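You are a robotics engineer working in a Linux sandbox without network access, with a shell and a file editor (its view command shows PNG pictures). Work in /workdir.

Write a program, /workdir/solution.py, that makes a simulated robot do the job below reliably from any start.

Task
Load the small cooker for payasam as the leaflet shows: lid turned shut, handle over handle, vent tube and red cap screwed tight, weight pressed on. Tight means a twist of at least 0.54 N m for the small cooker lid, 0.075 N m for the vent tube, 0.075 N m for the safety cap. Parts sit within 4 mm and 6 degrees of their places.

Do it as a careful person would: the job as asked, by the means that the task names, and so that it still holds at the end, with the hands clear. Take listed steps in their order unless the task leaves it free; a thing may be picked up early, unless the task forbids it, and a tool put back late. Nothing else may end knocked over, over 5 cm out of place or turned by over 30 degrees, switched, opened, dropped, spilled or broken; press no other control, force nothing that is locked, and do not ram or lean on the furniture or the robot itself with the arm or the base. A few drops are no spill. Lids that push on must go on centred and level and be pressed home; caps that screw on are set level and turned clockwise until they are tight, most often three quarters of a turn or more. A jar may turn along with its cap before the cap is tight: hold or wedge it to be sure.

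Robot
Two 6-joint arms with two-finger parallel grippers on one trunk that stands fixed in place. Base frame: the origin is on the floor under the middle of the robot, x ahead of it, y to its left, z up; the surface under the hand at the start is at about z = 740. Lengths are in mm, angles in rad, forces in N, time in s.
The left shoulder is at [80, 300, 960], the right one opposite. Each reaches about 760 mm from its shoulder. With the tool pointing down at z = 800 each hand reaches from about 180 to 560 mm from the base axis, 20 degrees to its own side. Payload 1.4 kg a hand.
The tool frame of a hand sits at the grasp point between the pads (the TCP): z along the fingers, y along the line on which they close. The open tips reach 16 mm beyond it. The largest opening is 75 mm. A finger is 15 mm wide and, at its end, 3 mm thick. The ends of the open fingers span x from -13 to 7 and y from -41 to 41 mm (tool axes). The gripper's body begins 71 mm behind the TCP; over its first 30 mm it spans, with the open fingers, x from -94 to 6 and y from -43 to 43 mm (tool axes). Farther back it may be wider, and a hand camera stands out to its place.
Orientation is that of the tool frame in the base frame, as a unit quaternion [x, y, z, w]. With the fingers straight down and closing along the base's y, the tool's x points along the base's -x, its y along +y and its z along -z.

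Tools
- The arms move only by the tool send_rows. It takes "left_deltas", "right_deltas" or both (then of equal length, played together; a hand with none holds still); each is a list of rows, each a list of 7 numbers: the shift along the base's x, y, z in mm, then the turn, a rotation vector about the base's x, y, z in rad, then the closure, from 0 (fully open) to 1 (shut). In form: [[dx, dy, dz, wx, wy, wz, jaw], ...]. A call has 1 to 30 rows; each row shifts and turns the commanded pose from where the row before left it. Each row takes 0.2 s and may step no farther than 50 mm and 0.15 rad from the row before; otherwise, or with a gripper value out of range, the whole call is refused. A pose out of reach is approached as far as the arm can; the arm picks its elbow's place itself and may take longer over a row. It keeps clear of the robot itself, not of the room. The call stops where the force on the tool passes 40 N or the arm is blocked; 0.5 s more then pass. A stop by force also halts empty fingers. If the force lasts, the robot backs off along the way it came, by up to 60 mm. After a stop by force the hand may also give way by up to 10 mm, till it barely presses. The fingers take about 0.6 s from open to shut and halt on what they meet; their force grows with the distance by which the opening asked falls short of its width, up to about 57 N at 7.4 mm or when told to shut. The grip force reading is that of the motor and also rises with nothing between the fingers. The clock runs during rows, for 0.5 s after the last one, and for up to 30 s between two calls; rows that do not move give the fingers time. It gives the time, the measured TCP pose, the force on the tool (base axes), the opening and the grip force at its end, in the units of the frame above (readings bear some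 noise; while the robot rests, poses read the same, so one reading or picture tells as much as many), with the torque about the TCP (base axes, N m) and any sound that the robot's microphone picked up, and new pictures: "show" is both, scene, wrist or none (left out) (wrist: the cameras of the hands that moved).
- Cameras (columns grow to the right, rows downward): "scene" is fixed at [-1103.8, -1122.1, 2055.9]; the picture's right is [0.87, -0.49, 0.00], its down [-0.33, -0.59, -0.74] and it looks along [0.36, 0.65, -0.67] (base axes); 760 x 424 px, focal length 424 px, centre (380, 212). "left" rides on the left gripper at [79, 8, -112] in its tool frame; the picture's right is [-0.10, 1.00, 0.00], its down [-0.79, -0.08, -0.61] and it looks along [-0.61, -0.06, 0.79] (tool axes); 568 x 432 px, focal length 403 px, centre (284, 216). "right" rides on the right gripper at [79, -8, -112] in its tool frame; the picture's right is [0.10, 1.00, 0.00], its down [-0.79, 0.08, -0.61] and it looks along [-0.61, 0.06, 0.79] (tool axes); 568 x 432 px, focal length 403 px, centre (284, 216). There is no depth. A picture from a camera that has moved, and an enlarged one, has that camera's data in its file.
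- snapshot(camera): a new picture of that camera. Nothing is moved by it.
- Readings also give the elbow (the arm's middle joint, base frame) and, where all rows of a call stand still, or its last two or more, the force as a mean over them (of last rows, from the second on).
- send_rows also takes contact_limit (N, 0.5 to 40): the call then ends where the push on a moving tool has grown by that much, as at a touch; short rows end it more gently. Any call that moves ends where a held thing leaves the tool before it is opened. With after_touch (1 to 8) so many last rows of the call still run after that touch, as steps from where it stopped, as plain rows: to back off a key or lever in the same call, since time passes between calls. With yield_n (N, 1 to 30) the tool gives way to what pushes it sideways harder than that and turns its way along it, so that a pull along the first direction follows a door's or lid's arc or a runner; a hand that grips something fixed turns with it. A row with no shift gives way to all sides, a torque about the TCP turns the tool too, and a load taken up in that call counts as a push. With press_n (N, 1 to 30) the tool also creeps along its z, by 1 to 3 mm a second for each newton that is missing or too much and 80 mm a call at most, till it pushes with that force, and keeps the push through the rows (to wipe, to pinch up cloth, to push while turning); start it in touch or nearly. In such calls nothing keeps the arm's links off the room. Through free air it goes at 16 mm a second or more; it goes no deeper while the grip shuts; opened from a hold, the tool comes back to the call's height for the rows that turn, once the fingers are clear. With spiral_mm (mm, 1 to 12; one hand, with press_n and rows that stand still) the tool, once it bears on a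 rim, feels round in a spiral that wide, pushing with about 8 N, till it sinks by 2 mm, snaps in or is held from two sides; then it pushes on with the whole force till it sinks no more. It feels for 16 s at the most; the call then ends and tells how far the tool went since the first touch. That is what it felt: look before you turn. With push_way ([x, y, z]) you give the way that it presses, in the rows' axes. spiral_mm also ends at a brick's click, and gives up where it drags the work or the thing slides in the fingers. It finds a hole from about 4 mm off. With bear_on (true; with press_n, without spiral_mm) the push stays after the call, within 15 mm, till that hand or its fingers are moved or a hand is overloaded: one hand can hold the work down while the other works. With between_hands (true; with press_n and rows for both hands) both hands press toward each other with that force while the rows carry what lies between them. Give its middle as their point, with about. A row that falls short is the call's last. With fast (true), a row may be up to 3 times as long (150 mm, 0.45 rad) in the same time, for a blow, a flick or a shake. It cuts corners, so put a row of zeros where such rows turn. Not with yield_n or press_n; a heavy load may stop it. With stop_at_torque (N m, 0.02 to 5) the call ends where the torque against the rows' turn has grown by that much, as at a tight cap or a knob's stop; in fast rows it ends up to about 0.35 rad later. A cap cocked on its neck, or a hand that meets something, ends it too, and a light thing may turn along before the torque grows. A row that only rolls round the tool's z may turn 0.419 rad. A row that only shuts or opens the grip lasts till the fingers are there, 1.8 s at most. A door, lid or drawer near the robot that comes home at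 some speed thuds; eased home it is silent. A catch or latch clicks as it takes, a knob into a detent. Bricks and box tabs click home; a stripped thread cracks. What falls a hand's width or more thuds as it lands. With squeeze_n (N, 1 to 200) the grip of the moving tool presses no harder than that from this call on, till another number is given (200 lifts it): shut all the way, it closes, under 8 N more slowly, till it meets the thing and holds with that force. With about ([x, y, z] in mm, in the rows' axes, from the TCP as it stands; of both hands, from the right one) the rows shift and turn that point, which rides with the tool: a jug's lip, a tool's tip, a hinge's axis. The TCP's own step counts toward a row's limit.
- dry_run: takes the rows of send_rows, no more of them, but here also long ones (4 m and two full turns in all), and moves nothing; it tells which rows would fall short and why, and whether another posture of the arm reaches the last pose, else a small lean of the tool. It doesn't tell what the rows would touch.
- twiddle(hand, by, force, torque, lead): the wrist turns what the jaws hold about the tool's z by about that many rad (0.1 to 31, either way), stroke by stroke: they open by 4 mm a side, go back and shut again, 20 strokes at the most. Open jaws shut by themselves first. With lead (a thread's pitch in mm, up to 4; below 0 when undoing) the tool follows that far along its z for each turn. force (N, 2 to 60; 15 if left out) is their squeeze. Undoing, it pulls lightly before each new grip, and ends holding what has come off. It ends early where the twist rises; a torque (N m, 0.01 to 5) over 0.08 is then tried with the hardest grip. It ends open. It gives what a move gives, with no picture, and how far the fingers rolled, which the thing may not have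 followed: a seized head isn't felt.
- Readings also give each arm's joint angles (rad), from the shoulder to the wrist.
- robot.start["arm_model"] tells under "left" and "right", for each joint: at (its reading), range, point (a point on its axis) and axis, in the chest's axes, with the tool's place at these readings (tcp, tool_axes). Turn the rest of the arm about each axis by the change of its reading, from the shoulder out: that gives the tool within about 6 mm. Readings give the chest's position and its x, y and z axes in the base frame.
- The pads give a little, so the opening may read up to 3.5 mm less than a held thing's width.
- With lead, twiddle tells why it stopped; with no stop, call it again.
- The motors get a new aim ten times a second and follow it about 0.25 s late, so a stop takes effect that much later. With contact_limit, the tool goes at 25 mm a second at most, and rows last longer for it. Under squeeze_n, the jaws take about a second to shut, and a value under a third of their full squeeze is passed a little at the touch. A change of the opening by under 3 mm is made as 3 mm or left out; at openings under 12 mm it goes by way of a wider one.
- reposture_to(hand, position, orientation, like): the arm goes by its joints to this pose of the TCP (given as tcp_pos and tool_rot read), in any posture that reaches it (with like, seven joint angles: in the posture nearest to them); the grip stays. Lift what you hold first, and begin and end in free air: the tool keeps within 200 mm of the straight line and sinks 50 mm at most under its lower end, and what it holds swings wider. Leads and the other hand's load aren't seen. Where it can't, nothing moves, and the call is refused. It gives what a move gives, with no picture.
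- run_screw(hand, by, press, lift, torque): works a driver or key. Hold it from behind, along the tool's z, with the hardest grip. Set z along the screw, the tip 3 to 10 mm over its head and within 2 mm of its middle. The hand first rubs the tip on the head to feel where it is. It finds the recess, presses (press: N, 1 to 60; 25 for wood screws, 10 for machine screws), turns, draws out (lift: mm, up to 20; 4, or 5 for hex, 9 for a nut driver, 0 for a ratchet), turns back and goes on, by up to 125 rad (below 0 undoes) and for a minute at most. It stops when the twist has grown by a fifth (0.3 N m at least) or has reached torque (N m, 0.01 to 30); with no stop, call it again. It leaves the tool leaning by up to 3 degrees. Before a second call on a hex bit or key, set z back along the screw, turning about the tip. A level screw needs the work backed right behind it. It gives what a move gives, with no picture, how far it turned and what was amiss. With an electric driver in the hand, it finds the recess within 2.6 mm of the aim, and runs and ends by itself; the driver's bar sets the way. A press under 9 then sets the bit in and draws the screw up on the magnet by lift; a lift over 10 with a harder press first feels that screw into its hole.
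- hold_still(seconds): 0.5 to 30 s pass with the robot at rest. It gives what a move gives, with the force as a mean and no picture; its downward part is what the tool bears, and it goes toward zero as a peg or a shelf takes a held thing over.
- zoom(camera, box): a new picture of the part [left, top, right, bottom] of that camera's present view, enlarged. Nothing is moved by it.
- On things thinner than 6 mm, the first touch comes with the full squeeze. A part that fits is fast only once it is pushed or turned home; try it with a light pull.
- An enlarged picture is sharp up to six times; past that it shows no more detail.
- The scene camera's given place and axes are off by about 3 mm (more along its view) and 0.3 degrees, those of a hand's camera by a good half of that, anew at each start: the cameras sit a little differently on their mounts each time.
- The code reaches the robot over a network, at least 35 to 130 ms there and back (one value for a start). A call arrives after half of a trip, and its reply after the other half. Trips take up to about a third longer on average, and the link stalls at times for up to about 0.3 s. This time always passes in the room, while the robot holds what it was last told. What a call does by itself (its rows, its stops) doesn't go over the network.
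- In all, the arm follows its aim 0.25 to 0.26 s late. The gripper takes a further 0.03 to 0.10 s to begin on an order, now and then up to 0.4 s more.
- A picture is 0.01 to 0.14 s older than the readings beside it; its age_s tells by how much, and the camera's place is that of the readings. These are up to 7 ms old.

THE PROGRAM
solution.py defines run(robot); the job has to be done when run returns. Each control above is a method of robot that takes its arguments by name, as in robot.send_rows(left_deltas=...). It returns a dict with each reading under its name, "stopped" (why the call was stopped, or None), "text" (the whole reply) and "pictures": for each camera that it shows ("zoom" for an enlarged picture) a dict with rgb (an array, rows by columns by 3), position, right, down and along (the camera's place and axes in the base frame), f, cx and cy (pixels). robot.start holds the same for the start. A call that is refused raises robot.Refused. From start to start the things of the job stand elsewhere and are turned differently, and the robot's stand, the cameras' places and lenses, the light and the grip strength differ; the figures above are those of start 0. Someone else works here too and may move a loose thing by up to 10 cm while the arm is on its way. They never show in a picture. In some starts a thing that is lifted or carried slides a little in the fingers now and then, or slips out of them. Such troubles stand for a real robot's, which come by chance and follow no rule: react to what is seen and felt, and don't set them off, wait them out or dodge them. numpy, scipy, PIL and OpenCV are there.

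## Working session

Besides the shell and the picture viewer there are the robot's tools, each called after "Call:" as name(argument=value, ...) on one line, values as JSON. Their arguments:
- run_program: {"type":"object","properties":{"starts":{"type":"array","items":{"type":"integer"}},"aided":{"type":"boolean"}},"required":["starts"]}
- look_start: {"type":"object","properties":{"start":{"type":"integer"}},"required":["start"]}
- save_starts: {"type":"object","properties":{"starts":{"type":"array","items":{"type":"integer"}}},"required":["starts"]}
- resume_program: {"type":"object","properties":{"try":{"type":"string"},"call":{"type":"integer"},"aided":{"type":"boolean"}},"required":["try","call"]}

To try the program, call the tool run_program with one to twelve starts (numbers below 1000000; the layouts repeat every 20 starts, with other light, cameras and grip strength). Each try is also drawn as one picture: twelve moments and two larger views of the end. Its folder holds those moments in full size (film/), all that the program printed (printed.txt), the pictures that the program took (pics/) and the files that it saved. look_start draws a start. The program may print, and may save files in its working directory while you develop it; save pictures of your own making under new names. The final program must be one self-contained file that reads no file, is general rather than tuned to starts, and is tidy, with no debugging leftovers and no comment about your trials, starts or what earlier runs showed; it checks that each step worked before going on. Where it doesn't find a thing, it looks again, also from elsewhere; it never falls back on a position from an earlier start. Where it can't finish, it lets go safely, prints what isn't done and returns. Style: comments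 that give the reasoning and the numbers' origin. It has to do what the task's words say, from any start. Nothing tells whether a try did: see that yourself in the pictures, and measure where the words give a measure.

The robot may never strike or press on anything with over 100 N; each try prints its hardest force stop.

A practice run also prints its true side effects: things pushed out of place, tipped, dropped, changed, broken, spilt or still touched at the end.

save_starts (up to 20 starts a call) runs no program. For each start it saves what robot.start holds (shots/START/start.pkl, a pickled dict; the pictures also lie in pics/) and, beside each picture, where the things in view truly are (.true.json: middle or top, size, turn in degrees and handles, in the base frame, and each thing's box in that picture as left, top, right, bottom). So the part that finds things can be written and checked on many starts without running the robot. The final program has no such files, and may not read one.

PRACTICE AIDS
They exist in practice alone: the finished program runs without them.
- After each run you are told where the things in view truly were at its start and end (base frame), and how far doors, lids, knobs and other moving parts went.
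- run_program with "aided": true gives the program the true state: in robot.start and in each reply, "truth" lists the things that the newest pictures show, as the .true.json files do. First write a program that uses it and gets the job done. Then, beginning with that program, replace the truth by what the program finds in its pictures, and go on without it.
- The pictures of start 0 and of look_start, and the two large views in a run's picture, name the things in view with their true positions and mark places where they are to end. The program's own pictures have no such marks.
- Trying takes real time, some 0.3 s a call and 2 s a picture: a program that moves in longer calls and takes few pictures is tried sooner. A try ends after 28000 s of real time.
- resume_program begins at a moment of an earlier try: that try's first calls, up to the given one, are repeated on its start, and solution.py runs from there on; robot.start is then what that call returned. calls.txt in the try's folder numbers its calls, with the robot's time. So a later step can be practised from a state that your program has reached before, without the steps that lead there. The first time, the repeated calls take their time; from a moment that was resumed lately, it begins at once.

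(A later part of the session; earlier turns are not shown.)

View /workdir/pics/a.png

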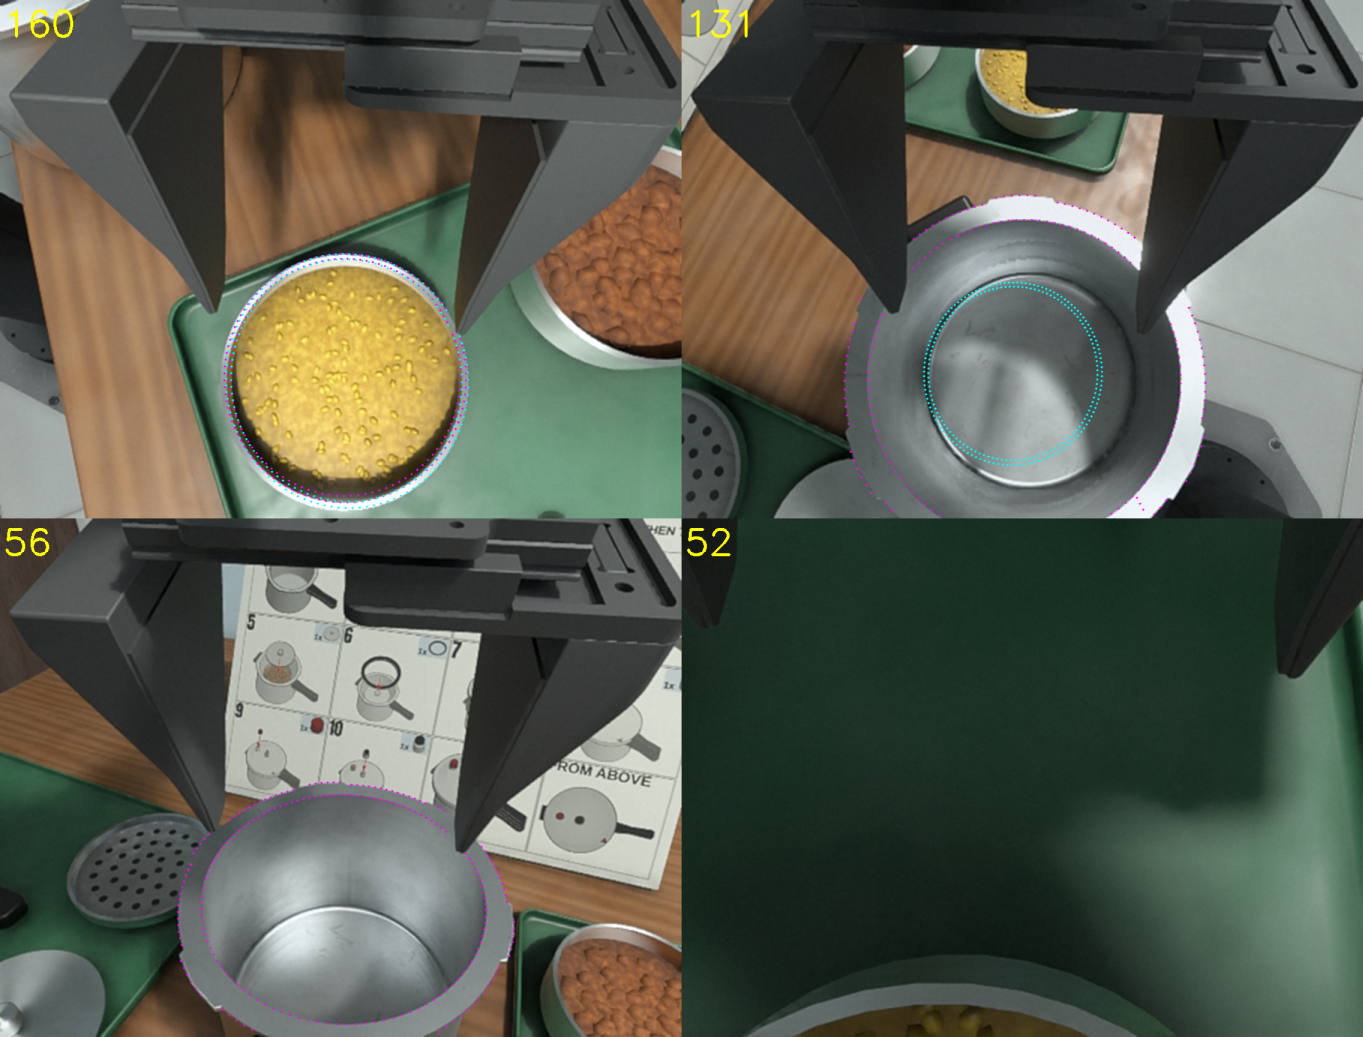

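```bash
cd /workdir && ls && wc -l src/*.py exp/*.py tools/*.py && cat mk.sh last.sh && cat src/10_geom.py src/20_arm.py
```

```text
__pycache__
exp
last.sh
mk.sh
pics
runs
shots
solution.py
src
start0
tab.py
tools
   128 src/10_geom.py
   188 src/20_arm.py
   209 src/30_vision.py
   108 src/40_calib.py
   169 src/45_space.py
   108 src/50_parts.py
   164 src/55_finding.py
   194 src/60_table.py
   254 src/70_handling.py
   174 src/80_steps.py
    78 exp/base0.py
   125 exp/common.py
    30 exp/d1.py
    23 exp/e1.py
    12 exp/e10.py
    17 exp/e11.py
     9 exp/e12.py
    29 exp/e13.py
    35 exp/e14.py
    21 exp/e15.py
    38 exp/e2.py
    12 exp/e3.py
    23 exp/e4.py
    13 exp/e5.py
    25 exp/e6.py
    18 exp/e7.py
    18 exp/e8.py
    14 exp/e9.py
    24 exp/logger.py
     8 exp/m1.py
    54 exp/trace.py
     1 exp/truths.py
    45 tools/ba.py
    22 tools/dev.py
    26 tools/dims.py
    16 tools/errm.py
     7 tools/errm2.py
    24 tools/errm3.py
    10 tools/fits.py
    55 tools/full.py
    19 tools/inpot.py
    27 tools/lay.py
    43 tools/meas.py
    20 tools/offl.py
    10 tools/pics.py
    30 tools/replay.py
    33 tools/rz.py
    47 tools/sfm.py
    30 tools/surv.py
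     9 tools/tr.py
    56 tools/traycal.py
    22 tools/vis.py
  2874 total
#!/bin/bash
cd /workdir; cat src/*.py exp/logger.py exp/trace.py "$@" > solution.py; python3 -m py_compile solution.py
#!/bin/bash
# last.sh RUN [from] [count] [width]
cd /workdir; grep '^#' runs/$1/log.txt | sed 's/  */ /g; s/\[ /[/g; s/ \]/]/g; s/^# //' | awk -v a=${2:-0} '$1+0>=a || $1!~/^[0-9]/' | head -${3:-80} | cut -c1-${4:-150}
import cv2
import numpy as np
from numpy.linalg import inv
from scipy.optimize import least_squares
from scipy.spatial.transform import Rotation

DEG = np.pi / 180
UP = np.array([0.0, 0.0, 1.0])
DOWN = np.diag([-1.0, 1.0, -1.0])  # fingers down, closing along y, camera toward the robot
TABLE = 740.0                      # given by the task
TRAY_FLOOR = 744.0


class Trouble(Exception):
    """A step did not come off; the caller may look again and retry."""


# ---------------------------------------------------------------- geometry

def rot(vector):
    """Rotation matrix of a rotation vector (Rodrigues' formula)."""
    return cv2.Rodrigues(np.asarray(vector, float).reshape(3, 1))[0]


def rotvec(R):
    return Rotation.from_matrix(R).as_rotvec()


def axis_turn(axis, a):
    a = np.asarray(a, float)
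    i, j = (axis + 1) % 3, (axis + 2) % 3
    R = np.zeros(a.shape + (3, 3))
    R[..., axis, axis] = 1
    R[..., i, i] = R[..., j, j] = np.cos(a)
    R[..., j, i], R[..., i, j] = np.sin(a), -np.sin(a)
    return R


def Rx(a):
    return axis_turn(0, a)


def Ry(a):
    return axis_turn(1, a)


def Rz(a):
    return axis_turn(2, a)


def pose(R=np.eye(3), p=(0, 0, 0)):
    """A 4 x 4 pose. Like most functions here it also takes whole stacks."""
    T = np.zeros(np.broadcast_shapes(np.shape(R)[:-2], np.shape(p)[:-1]) + (4, 4))
    T[..., :3, :3], T[..., :3, 3], T[..., 3, 3] = R, p, 1
    return T


def at(x=0.0, y=0.0, z=0.0):
    return pose(p=(x, y, z))


def apply(T, points):
    origin = T[:3, 3] if T.ndim == 2 else T[..., None, :3, 3]
    return np.asarray(points, float) @ T[..., :3, :3].swapaxes(-1, -2) + origin


def shifted(T, by):
    return pose(T[..., :3, :3], T[..., :3, 3] + by)


def raised(T, height):
    return shifted(T, UP * height)


def turned(T, vector, about):
    """T turned by a rotation vector about a point."""
    R = rot(vector)
    return pose(R @ T[:3, :3], about + R @ (T[:3, 3] - about))


def norm(v):
    return np.linalg.norm(v, axis=-1)


def unit(v):
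    v = np.asarray(v, float)
    return v / np.maximum(norm(v), 1e-9)[..., None]


def wrap(a):
    return (a + np.pi) % (2 * np.pi) - np.pi


def heading(a):
    """Level unit vector(s) at the angle(s) a."""
    a = np.asarray(a, float)
    return np.stack([np.cos(a), np.sin(a), np.zeros_like(a)], -1)


def bearing(v):
    return np.arctan2(v[..., 1], v[..., 0])


def angle_between(a, b):
    return np.arccos(np.clip((unit(a) * unit(b)).sum(-1), -1, 1))


def swing(a, b):
    """The shortest rotation that takes direction a to direction b."""
    return rot(unit(np.cross(a, b)) * angle_between(a, b))


def gap(A, B):
    """Shift and rotation vector that lead from pose A to pose B."""
    return B[:3, 3] - A[:3, 3], rotvec(B[:3, :3] @ A[:3, :3].T)


def line(A, B, step=30.0, turn=0.1):
    """Poses along the straight way from A (left out) to B."""
    d, w = gap(A, B)
    n = int(max(norm(d) / step, norm(w) / turn)) + 1
    share = np.arange(1, n + 1)[:, None] / n
    return pose(Rotation.from_rotvec(w * share).as_matrix() @ A[:3, :3], A[:3, 3] + d * share)


def grid_of(*ranges):
    """All combinations of the values in the ranges, one array for each range."""
    return [values.ravel() for values in np.meshgrid(*ranges, indexing="ij")]


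# ---------------------------------------------------------------- the arms

# Link lengths and joint ranges as robot.start["arm_model"] gives them. The six angles are
# counted alike for both arms: yaw, shoulder, elbow, wrist pitch, wrist swing, roll.
SHOULDER = {"left": np.array([60.0, 300.0, 960.0]), "right": np.array([60.0, -300.0, 960.0])}
UPPER_ARM, FOREARM, WRIST, ELBOW_ZERO = 264.0, 252.3, 73.9, 0.240
WRIST_IN_TOOL = np.array([-44.0, 0.0, -166.4])
Q_MIN = np.array([-2.58, -1.535, 0.035, -1.535, -1.535, -2.059])
Q_MAX = np.array([2.58, 2.059, 3.054, 1.535, 1.535, 2.059])
FULL_OPENING = 75.0


def links(side, q):
    """Places of the elbow, the wrist's pitch joint and the wrist's centre."""
    yaw, shoulder, elbow, wrist = np.moveaxis(q[..., :4, None], -2, 0)
    out = heading(yaw[..., 0])
    points = [SHOULDER[side] + 20 * out]
    for length, lean in (UPPER_ARM, shoulder), (FOREARM, shoulder + elbow - ELBOW_ZERO), (WRIST, shoulder + elbow + wrist):
        points.append(points[-1] + length * (np.sin(lean) * out + np.cos(lean) * UP))
    return points[1:]


def forward(side, q):
    """Tool pose at the joint angles q."""
    R = Rz(q[..., 0]) @ Ry(q[..., 1:4].sum(-1) - np.pi) @ Rx(q[..., 4]) @ Rz(q[..., 5]) @ DOWN
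    return pose(R, links(side, q)[2] - R @ WRIST_IN_TOOL)


def inverse(side, T):
    """Joint angles for a tool pose. Beyond the reach the elbow angle comes out negative."""
    wrist = T[..., :3, :3] @ WRIST_IN_TOOL + T[..., :3, 3] - SHOULDER[side]
    yaw = bearing(wrist)
    M = Rz(-yaw) @ T[..., :3, :3]
    side_swing = np.arcsin(np.clip(M[..., 1, 2], -1, 1))
    pitch = np.arctan2(-M[..., 0, 2], -M[..., 2, 2])
    roll = bearing((Rx(-side_swing) @ Ry(-pitch) @ M @ DOWN)[..., 0])
    out = norm(wrist[..., :2]) + WRIST * np.sin(pitch) - 20
    up = wrist[..., 2] + WRIST * np.cos(pitch)
    cosine = (out ** 2 + up ** 2 - UPPER_ARM ** 2 - FOREARM ** 2) / (2 * UPPER_ARM * FOREARM)
    bend = np.arccos(np.clip(cosine, -1, 1))
    shoulder = np.arctan2(out, up) - np.arctan2(FOREARM * np.sin(bend), UPPER_ARM + FOREARM * np.cos(bend))
    elbow = bend + ELBOW_ZERO
    return np.stack([yaw, shoulder, np.where(cosine < 0.99, elbow, -cosine),
                     pitch + np.pi - shoulder - elbow, side_swing, roll], -1)


def sag(q):
    """How far the wrist joints give under the hand's own weight (fitted to camera poses)."""
    give = np.zeros_like(q)
    give[..., 3], give[..., 4] = 0.57 * DEG * np.sin(q[..., 1:4].sum(-1)), -0.35 * DEG * np.sin(q[..., 4])
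    return give


def camera_mount(side):
    """The hand camera's nominal pose in the tool frame (from the task's figures)."""
    s = 1 if side == "left" else -1
    u, _, v = np.linalg.svd([[-0.097 * s, -0.7872, -0.609], [0.9953, -0.077 * s, -0.0595 * s],
                             [0, -0.6118, 0.791]])
    return pose(u @ v, [79, 8 * s, -112.3])


class Hand:
    """One arm. Its callers deal in true poses; the errors of the readings are undone here."""

    def __init__(self, rig, side):
        self.rig, self.side = rig, side
        self.offsets = np.zeros(6)   # true joint angles less those read
        self.shift = np.zeros(3)     # what remains of the error of the tool's place
        self.mount = camera_mount(side)
        self.jaw = 0.0
        self.whole = None            # the newest picture that is not enlarged

    def read(self, name):
        return np.array(self.rig.reply[f"{self.side}_{name}"], float)

    @property
    def width(self):
        return float(self.read("gripper_width"))

    @property
    def force(self):
        return self.read("contact_force")

    @property
    def read_pose(self):
        return pose(Rotation.from_quat(self.read("tool_rot")).as_matrix(), self.read("tcp_pos"))

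    @property
    def joints(self):
        return inverse(self.side, self.read_pose)

    @property
    def tool(self):
        return self.tool_at(self.joints)

    def tool_at(self, q):
        return shifted(forward(self.side, q + self.offsets + sag(q)), self.shift)

    def joints_for(self, T):
        q = inverse(self.side, shifted(T, -self.shift)) - self.offsets
        return q - sag(q)

    def margin(self, T):
        """Least distance (rad) of a joint from its stop at the pose T; negative if out of reach."""
        q = self.joints_for(T)
        return np.minimum(q - Q_MIN, Q_MAX - q).min(-1)

    def rows(self, path):
        """Rows that lead from the present readings through the true poses of path."""
        rows, last = [], self.read_pose
        for T in path:
            for step in line(last, forward(self.side, self.joints_for(T)), 48.0, 0.145):
                rows.append([*np.concatenate(gap(last, step)).tolist(), self.jaw])
                last = step
        return rows

    def send(self, rows, **options):
        """Plays rows; gives the reason why they were cut short, or None."""
        for k in range(0, len(rows), 30):
            reply = self.rig.call("send_rows", **{self.side + "_deltas": rows[k:k + 30]}, **options)
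            if reply["stopped"] or "out of reach" in reply["text"]:
                return reply["stopped"] or "out of reach"
        return None

    def rest(self, rows=1):
        return [[0.0] * 6 + [self.jaw]] * rows

    def follow(self, path, **options):
        return self.send(self.rows(path), **options)

    def move(self, T, step=30.0, **options):
        return self.follow(line(self.tool, T, step), **options)

    def settle(self, T, within=0.5, tries=5):
        """Friction leaves the arm a millimetre or two off its aim: nudge it until it reads right."""
        for _ in range(tries):
            d, w = gap(self.tool, T)
            if norm(d) < within and norm(w) < within * DEG:
                break
            self.follow([T])
        return norm(gap(self.tool, T)[0])

    def open_to(self, width):
        self.jaw = float(np.clip(1 - width / FULL_OPENING, 0, 1))
        self.send(self.rest())

    def grip(self, force=200):
        self.jaw = 1.0
        self.send(self.rest(3), squeeze_n=force)
        return self.width

    def look(self):
        self.whole = self.rig.picture("snapshot", camera=self.side)
        return View(self, self.whole)

    def zoom(self, centre, radius):
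        """An enlarged view of a ball in space; six times is as far as the detail goes."""
        local = apply(inv(self.tool @ self.mount), centre)
        whole = self.whole
        rows, columns = whole["rgb"].shape[:2]
        half = np.clip(whole["f"] * radius / local[2], rows / 12, rows / 2) * np.array([columns / rows, 1])
        middle = np.clip(whole["f"] * local[:2] / local[2] + [whole["cx"], whole["cy"]], half, [columns, rows] - half)
        box = [int(round(v)) for v in (*(middle - half), *(middle + half))]
        return View(self, self.rig.picture("zoom", camera=self.side, box=box))


class Rig:
    """The robot with its newest readings."""

    def __init__(self, robot):
        self.robot, self.reply = robot, robot.start
        self.left, self.right = Hand(self, "left"), Hand(self, "right")
        self.hands = (self.left, self.right)

    def call(self, control, **arguments):
        self.reply = getattr(self.robot, control)(**arguments)
        return self.reply

    def picture(self, control, **arguments):
        reply = getattr(self.robot, control)(**arguments)
        if "left_tcp_pos" in reply:
            self.reply = reply
        return reply["pictures"]["zoom" if control == "zoom" else arguments["camera"]]

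    def other(self, hand):
        return self.right if hand is self.left else self.left
```

```bash
cd /workdir && cat src/30_vision.py src/40_calib.py
```

```text
# ---------------------------------------------------------------- pictures

# A finger's outline as the hand camera sees it, in the tool frame with y counted from the pad:
# up the front edge on the outside, and up the back edge on the inside.
FINGER_FRONT = np.array([[7, 3.1, 10], [7, 4.2, 3.7], [7, 6, -4.9], [7, 8.4, -16], [7, 13, -25], [7, 16, -34],
                         [7, 19, -40], [7, 21.5, -48], [7, 23, -53], [7, 23, -71]], float)
FINGER_BACK = np.array([[3, 0, 16.4], [-7, 0, 14], [-12.7, 0, 8.6], [-19, 0, 0], [-25, 0, -13], [-33, 0, -26],
                        [-45, 0, -42], [-60, 0, -60]], float)
RACK_ROW = 332  # the gripper's body fills the picture below this row


def sample(image, uv):
    """Bilinear lookup at points (..., 2); zero outside the image."""
    flat = np.asarray(uv, np.float32).reshape(-1, 2)
    padded = np.zeros((-(-len(flat) // 1024) * 1024, 2), np.float32)
    padded[:len(flat)] = flat
    out = cv2.remap(image, padded.reshape(-1, 1024, 2), None, cv2.INTER_LINEAR)
    return out.reshape((-1,) + image.shape[2:])[:len(flat)].reshape(np.shape(uv)[:-1] + image.shape[2:])


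def blurred(image, sigma):
    return cv2.GaussianBlur(image, (0, 0), sigma)


class View:
    """A hand camera's picture with the joint angles at which it was taken."""

    def __init__(self, hand, picture):
        self.hand, self.joints, self.opening = hand, hand.joints, hand.width
        self.rgb = picture["rgb"].astype(np.float32)
        self.f, self.centre = picture["f"], np.array([picture["cx"], picture["cy"]]) - 0.5
        self.whole = hand.whole
        # The square root evens out edges in light and shade.
        root = np.sqrt(blurred(self.rgb, 0.7) + 4)
        self.slope = np.concatenate([cv2.Scharr(root, -1, 1, 0), cv2.Scharr(root, -1, 0, 1)], 2) / 32
        self._edge_maps = {}
        self.update()

    def update(self):
        """Takes over the hand's newest calibration."""
        self.tool = self.hand.tool_at(self.joints)
        self.camera = self.tool @ self.hand.mount
        self.eye = self.camera[:3, 3]
        self.free = self._not_gripper()

    def _not_gripper(self):
        free = np.ones(self.rgb.shape[:2], np.uint8)
        scale = self.f / self.whole["f"]
        free[max(0, int(self.centre[1] + (RACK_ROW - self.whole["cy"]) * scale)):] = 0
        for s in (1, -1):
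            outline = np.vstack([FINGER_FRONT[::-1], FINGER_BACK, [[7, 0, -71]]]) + [0, self.opening / 2, 0]
            polygon = np.round(self.project(apply(self.tool, outline * [1, s, 1]))).astype(np.int32)
            cv2.fillPoly(free, [polygon], 0)
            cv2.polylines(free, [polygon], True, 0, int(10 * scale))
        free[[0, 1, -2, -1]], free[:, [0, 1, -2, -1]] = 0, 0
        return free.astype(np.float32)

    def project(self, points):
        local = (points - self.eye) @ self.camera[:3, :3]
        return self.f * local[..., :2] / np.maximum(local[..., 2:], 1.0) + self.centre

    def local_rays(self, uv):
        return np.concatenate([(uv - self.centre) / self.f, np.ones(np.shape(uv)[:-1] + (1,))], -1)

    def on_plane(self, uv, z):
        d = self.local_rays(np.asarray(uv, float)) @ self.camera[:3, :3].T
        return self.eye + d * (z - self.eye[2]) / np.minimum(d[..., 2:], -0.02)

    def pixels_per_mm(self, point):
        return self.f / max((point - self.eye) @ self.camera[:3, 2], 1.0)

    def sees(self, points):
        return sample(self.free, self.project(points)) > 0.99

    def greenness(self, sigma=0.8):
        """(G - R) / (G + R): about 0.2 on the trays, -0.16 on the wood and 0 on steel and rubber."""
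        c = blurred(self.rgb, sigma)
        return (c[..., 1] - c[..., 0]) / (c[..., 1] + c[..., 0] + 8)

    def edge_map(self, sigma):
        """Edge strength (0 to 1) times the cosine and sine of twice the edge's angle, blurred."""
        sigma = 2.0 ** round(np.log2(max(sigma, 0.5)))
        if not self._edge_maps:
            gx, gy = self.slope[..., :3], self.slope[..., 3:]
            xx, yy, xy = (gx * gx).sum(2), (gy * gy).sum(2), (gx * gy).sum(2)
            self._edge_maps[0.5] = np.dstack([xx - yy, 2 * xy]) * (self.free / (xx + yy + 0.6))[..., None]
        if sigma not in self._edge_maps:
            self._edge_maps[sigma] = blurred(self._edge_maps[0.5], sigma)
        return self._edge_maps[sigma]

    def agreement(self, points, tangents, blur_mm):
        """How well the picture's edges lie along the given ones, point by point."""
        uv = self.project(points)
        t = unit(self.project(points + tangents) - uv)
        found = sample(self.edge_map(blur_mm * self.pixels_per_mm(points.reshape(-1, 3).mean(0))), uv)
        return found[..., 0] * (t[..., 1] ** 2 - t[..., 0] ** 2) - found[..., 1] * 2 * t[..., 0] * t[..., 1]

    def nearest_edges(self, points, tangents, window):
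        """For each point the edge found across it within window pixels: its place, normal and whether there is one."""
        uv = self.project(points)
        t = unit(self.project(points + tangents) - uv)
        normal = np.stack([t[:, 1], -t[:, 0]], 1)
        steps = np.arange(-window - 0.5, window + 0.75, 0.5)
        across = uv[:, None] + normal[:, None] * steps[:, None]
        gx, gy = (sample(np.ascontiguousarray(self.slope[..., k:k + 3]), across) for k in (0, 3))
        g = cv2.GaussianBlur(norm(gx * normal[:, None, :1] + gy * normal[:, None, 1:]), (3, 1), 0)
        peak = (g[:, 1:-1] > g[:, 2:]) & (g[:, 1:-1] >= g[:, :-2]) & (g[:, 1:-1] > 0.3)
        merit = peak * np.sqrt(g[:, 1:-1]) * np.exp(-(steps[1:-1] / window) ** 2)
        k, rows = merit.argmax(1) + 1, np.arange(len(uv))
        a, b, c = g[rows, k - 1], g[rows, k], g[rows, k + 1]
        offset = steps[k] + 0.25 * (a - c) / np.minimum(a - 2 * b + c, -1e-6)
        return uv + normal * offset[:, None], normal, merit.max(1) > 0


# ---------------------------------------------------------------- fitting shapes to edges
# A shape is a function of the eye's place in the thing's own frame. It gives the points and
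# tangents of the edges seen from there, as an array (n, 2, 3).

def ring(radius, z=0.0, spacing=5.0, centre=(0, 0)):
    a = np.linspace(0, 2 * np.pi, max(24, int(2 * np.pi * radius / spacing)), endpoint=False)
    return np.stack([radius * heading(a) + [*centre, z], heading(a + np.pi / 2)], 1)


def segment(a, b, spacing=4.0):
    a, b = np.array(a, float), np.array(b, float)
    n = max(2, int(norm(b - a) / spacing))
    return np.stack([a + (b - a) * ((np.arange(n) + 0.5) / n)[:, None], np.tile(unit(b - a), (n, 1))], 1)


def polyline(points, spacing=4.0):
    return np.concatenate([segment(a, b, spacing) for a, b in zip(points[:-1], points[1:])])


def seen_edges(shape, view, T, hidden):
    edges = shape(apply(inv(T), view.eye))
    points, tangents = apply(T, edges[:, 0]), edges[:, 1] @ T[:3, :3].T
    keep = view.sees(points)
    if hidden is not None:
        keep &= ~hidden(view, points)
    return points[keep], tangents[keep]


class Fit:
    """A fitted pose, the share of its edges that the pictures bear out, and how many those are."""

    def __init__(self, T, support, count):
        self.T, self.support, self.count = T, support, count
        self.place = T[:3, 3]


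def fit(shape, views, guess, shifts, turns=(0, 0, 0), about=None, hidden=None, grain=0.5, rounds=9):
    """The pose near guess at which the shape's edges lie on those in the views.

    shifts (mm) and turns (degrees, about the point about) tell how far off the guess may be along
    the base's axes. A random search that narrows round by round finds the right edges among
    their neighbours; least squares then finishes. grain is the size of the finest detail in mm.
    """
    about = guess[:3, 3] if about is None else about
    spread = np.maximum(np.concatenate([shifts, np.array(turns) * DEG]), 1e-6)
    random = np.random.default_rng(0)

    def placed(x):
        return shifted(turned(guess, x[3:], about), x[:3])

    x, scatter = np.zeros(6), np.diag(spread)
    for _ in range(rounds):
        T = placed(x)
        trials = x + random.standard_normal((500, 6)) @ scatter.T
        turn = Rotation.from_rotvec(trials[:, 3:]).as_matrix() @ rot(x[3:]).T
        score = -0.002 * ((trials / spread) ** 2).sum(1)
        edges = [(view, *seen_edges(shape, view, T, hidden)) for view in views]
        total = sum(len(points) for _, points, _ in edges)
        if total < 10:
            return Fit(guess, 0.0, 0)
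        stride, blur = total // 250 + 1, grain
        for view, points, tangents in edges:
            if len(points):
                moved = (points[::stride] - about - x[:3]) @ turn.transpose(0, 2, 1) + about + trials[:, None, :3]
                blur = max(grain, 0.25 * np.sqrt(((moved - points[::stride]) ** 2).sum(2).mean()))
                agree = view.agreement(moved, tangents[::stride] @ turn.transpose(0, 2, 1), blur)
                score += agree.sum(1) * stride / total * (blur / grain) ** 0.5
        best = trials[np.argsort(-score)[:25]]
        x = best[:8].mean(0)
        scatter = np.linalg.cholesky(np.cov(best.T) * 1.2 + np.diag((0.02 * spread) ** 2))
        if blur <= grain:
            break

    for window in (2.0, 1.5, 1.2, 1.2):
        normal_matrix, gradient, misses = np.diag(spread ** -2.0), -x / spread ** 2, []
        for view in views:
            points, tangents = seen_edges(shape, view, placed(x), hidden)
            if not len(points):
                continue
            pixel = max(1.0, 0.4 * grain * view.pixels_per_mm(points.mean(0)))
            edge, normal, found = view.nearest_edges(points, tangents, window * pixel)
            uv = view.project(points)
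            miss = np.where(found, ((edge - uv) * normal).sum(1) / pixel, 9.0)
            moves = [np.eye(3)[k] for k in range(3)] + [np.cross(np.eye(3)[k], points - about - x[:3]) for k in range(3)]
            J = np.stack([((view.project(points + 1e-3 * m) - uv) * normal).sum(1) for m in moves], 1) * 1e3 / pixel
            # Neighbouring points err together, so each counts as if it were good to a whole pixel.
            weight = found / (1 + (miss / 0.5) ** 2) ** 2
            normal_matrix += J.T @ (J * weight[:, None])
            gradient += J.T @ (miss * weight)
            misses.append(miss)
        x = x + np.linalg.solve(normal_matrix, gradient)
    hits = np.abs(np.concatenate(misses or [[9.0]])) < 0.6
    return Fit(placed(x), hits.mean(), hits.sum())


# ---------------------------------------------------------------- calibration

TRAY_HALF, TRAY_CORNER, TRAY_RIM = np.array([150.0, 210.0]), 15.0, 750.2
HOME = {"left": np.array([308.0, 300.0, 1010.0]), "right": np.array([308.0, -300.0, 1010.0])}


def tray_outline(view):
    """Rays to the points of a picture where green borders on wood."""
    green = view.greenness()
    contours, _ = cv2.findContours((green > 0.02).astype(np.uint8), cv2.RETR_LIST, cv2.CHAIN_APPROX_NONE)
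    uv = np.concatenate([np.zeros((0, 2))] + [c[::6, 0] for c in contours if len(c) > 60])
    if not len(uv):
        return np.zeros((0, 3))
    inward = unit(sample(np.dstack(np.gradient(blurred(green, 2))[::-1]), uv))
    keep = sample(cv2.erode(view.free, np.ones((9, 9))), uv) > 0.99
    for distance in (3, 12):
        keep &= (sample(green, uv + distance * inward) > 0.1) & (sample(green, uv - 0.8 * distance * inward) < -0.06)
    for _ in range(2):
        rise = np.maximum(sample(green, uv + 0.5 * inward) - sample(green, uv - 0.5 * inward), 0.02)
        uv = uv - inward * np.clip((sample(green, uv) - 0.02) / rise, -1, 1)[:, None]
    return view.local_rays(uv[keep])


def outside_tray(points, tray, inset=0.0):
    """Signed distance of points from the outline of a tray (x, y, yaw), seen from above."""
    local = np.abs((points[..., :2] - tray[:2]) @ Rz(tray[2])[:2, :2]) - (TRAY_HALF - TRAY_CORNER - inset)
    return norm(np.maximum(local, 0)) + np.minimum(local.max(-1), 0) - TRAY_CORNER


def outline_misses(camera, rays, trays):
    """By what angle the rays miss the nearer tray's outline: its rim, or its foot if that shows."""
    d = rays @ camera[:3, :3].T
    rim, foot = ((z - camera[2, 3]) / np.minimum(d[:, 2], -0.05) for z in (TRAY_RIM, TABLE))
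    misses = np.array([np.minimum(outside_tray(camera[:3, 3] + d * rim[:, None], tray) / rim,
                                  outside_tray(camera[:3, 3] + d * foot[:, None], tray, 1.7) / foot) for tray in trays])
    return misses[np.abs(misses).argmin(0), np.arange(len(rays))]


def rough_tray(views, side):
    """Middle of the tray on that hand's side: where a tray's area covers the most green."""
    xs, ys = np.arange(100, 900, 10.0), np.arange(-900, 900, 10.0)
    ground = np.stack([*np.meshgrid(xs, ys, indexing="ij"), np.full((len(xs), len(ys)), TRAY_FLOOR)], -1)
    votes = np.zeros(ground.shape[:2], np.float32)
    for view in views:
        green = sample(view.greenness() * view.free, view.project(ground))
        votes += 1.0 * (green > 0.1) - 1.0 * (green < -0.1)
    cover = cv2.blur(np.sign(votes), (42, 30))
    cover[:, (ys < 0) if side == "left" else (ys > -100)] = 0
    i, j = np.unravel_index(blurred(cover, 1.5).argmax(), cover.shape)
    if cover[i, j] < 0.1:
        raise Trouble(f"no tray in sight on the {side}")
    return np.array([xs[i], ys[j], 0.0])


def calibrate_mount(hand, views):
    """Finds how the camera sits on its mount from where it sees the open fingers."""
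    seen = [FINGER_FRONT[:-1], FINGER_BACK[:3]]
    outline = np.concatenate([polyline((part + [0, FULL_OPENING / 2, 0]) * [1, s, 1], 2.0)
                              for part in seen for s in (1, -1)])
    frames = []
    for view in views:
        frame = View.__new__(View)
        frame.__dict__.update(view.__dict__, camera=hand.mount, eye=hand.mount[:3, 3],
                              free=np.ones_like(view.free), _edge_maps={})
        frames.append(frame)
    found = fit(lambda eye: outline, frames, np.eye(4), (1.2, 1.2, 1.2), (0.1, 0.1, 0.1), about=hand.mount[:3, 3])
    hand.mount = inv(found.T) @ hand.mount
    return found


def calibrate(rig, views, trays):
    """Fits both arms' joint offsets and the trays' places to the outlines in the views.

    Gives the trays and the median miss in pixels. The priors follow the task's words: the wrist
    is off by degrees, the tool's place only by millimetres, least so in the starting posture.
    """
    outlines = [tray_outline(view) for view in views]
    spread = np.array([0.5, 0.5, 0.5, 4, 4, 4]) * DEG
    mounts = [hand.mount for hand in rig.hands]
    homes = [inverse(hand.side, pose(DOWN, HOME[hand.side])) for hand in rig.hands]

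    def take(x):
        for hand, own, mount, home in zip(rig.hands, x[:24].reshape(2, 12), mounts, homes):
            hand.offsets = own[:6] * spread
            hand.shift = HOME[hand.side] - forward(hand.side, home + hand.offsets)[:3, 3] + 2.5 * own[6:9]
            hand.mount = mount @ pose(rot(0.15 * DEG * own[9:]))
        return np.array(trays) + x[24:].reshape(2, 3) * [50, 50, 0.1]

    def misses(x):
        placed = take(x)
        return [view.f * outline_misses(view.hand.tool_at(view.joints) @ view.hand.mount, rays, placed)
                for view, rays in zip(views, outlines)]

    def cost(x, scale):
        # All points of a view share its pose's error, so a view counts as about eight readings.
        robust = [np.sign(m) * np.sqrt(np.log1p((m / scale) ** 2) * 8 / max(len(m), 40)) for m in misses(x)]
        return np.concatenate(robust + [x * min(1.0, 3.0 / scale)])

    x = np.zeros(30)
    for scale in (30, 10, 3, 1):
        x = least_squares(cost, x, args=(scale,), method="lm", max_nfev=8 * 31).x
    worst = max(np.median(np.abs(np.concatenate([m for m, view in zip(misses(x), views) if view.hand is hand])))
                for hand in rig.hands)
    for view in views:
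        view.update()
    return take(x), worst
```

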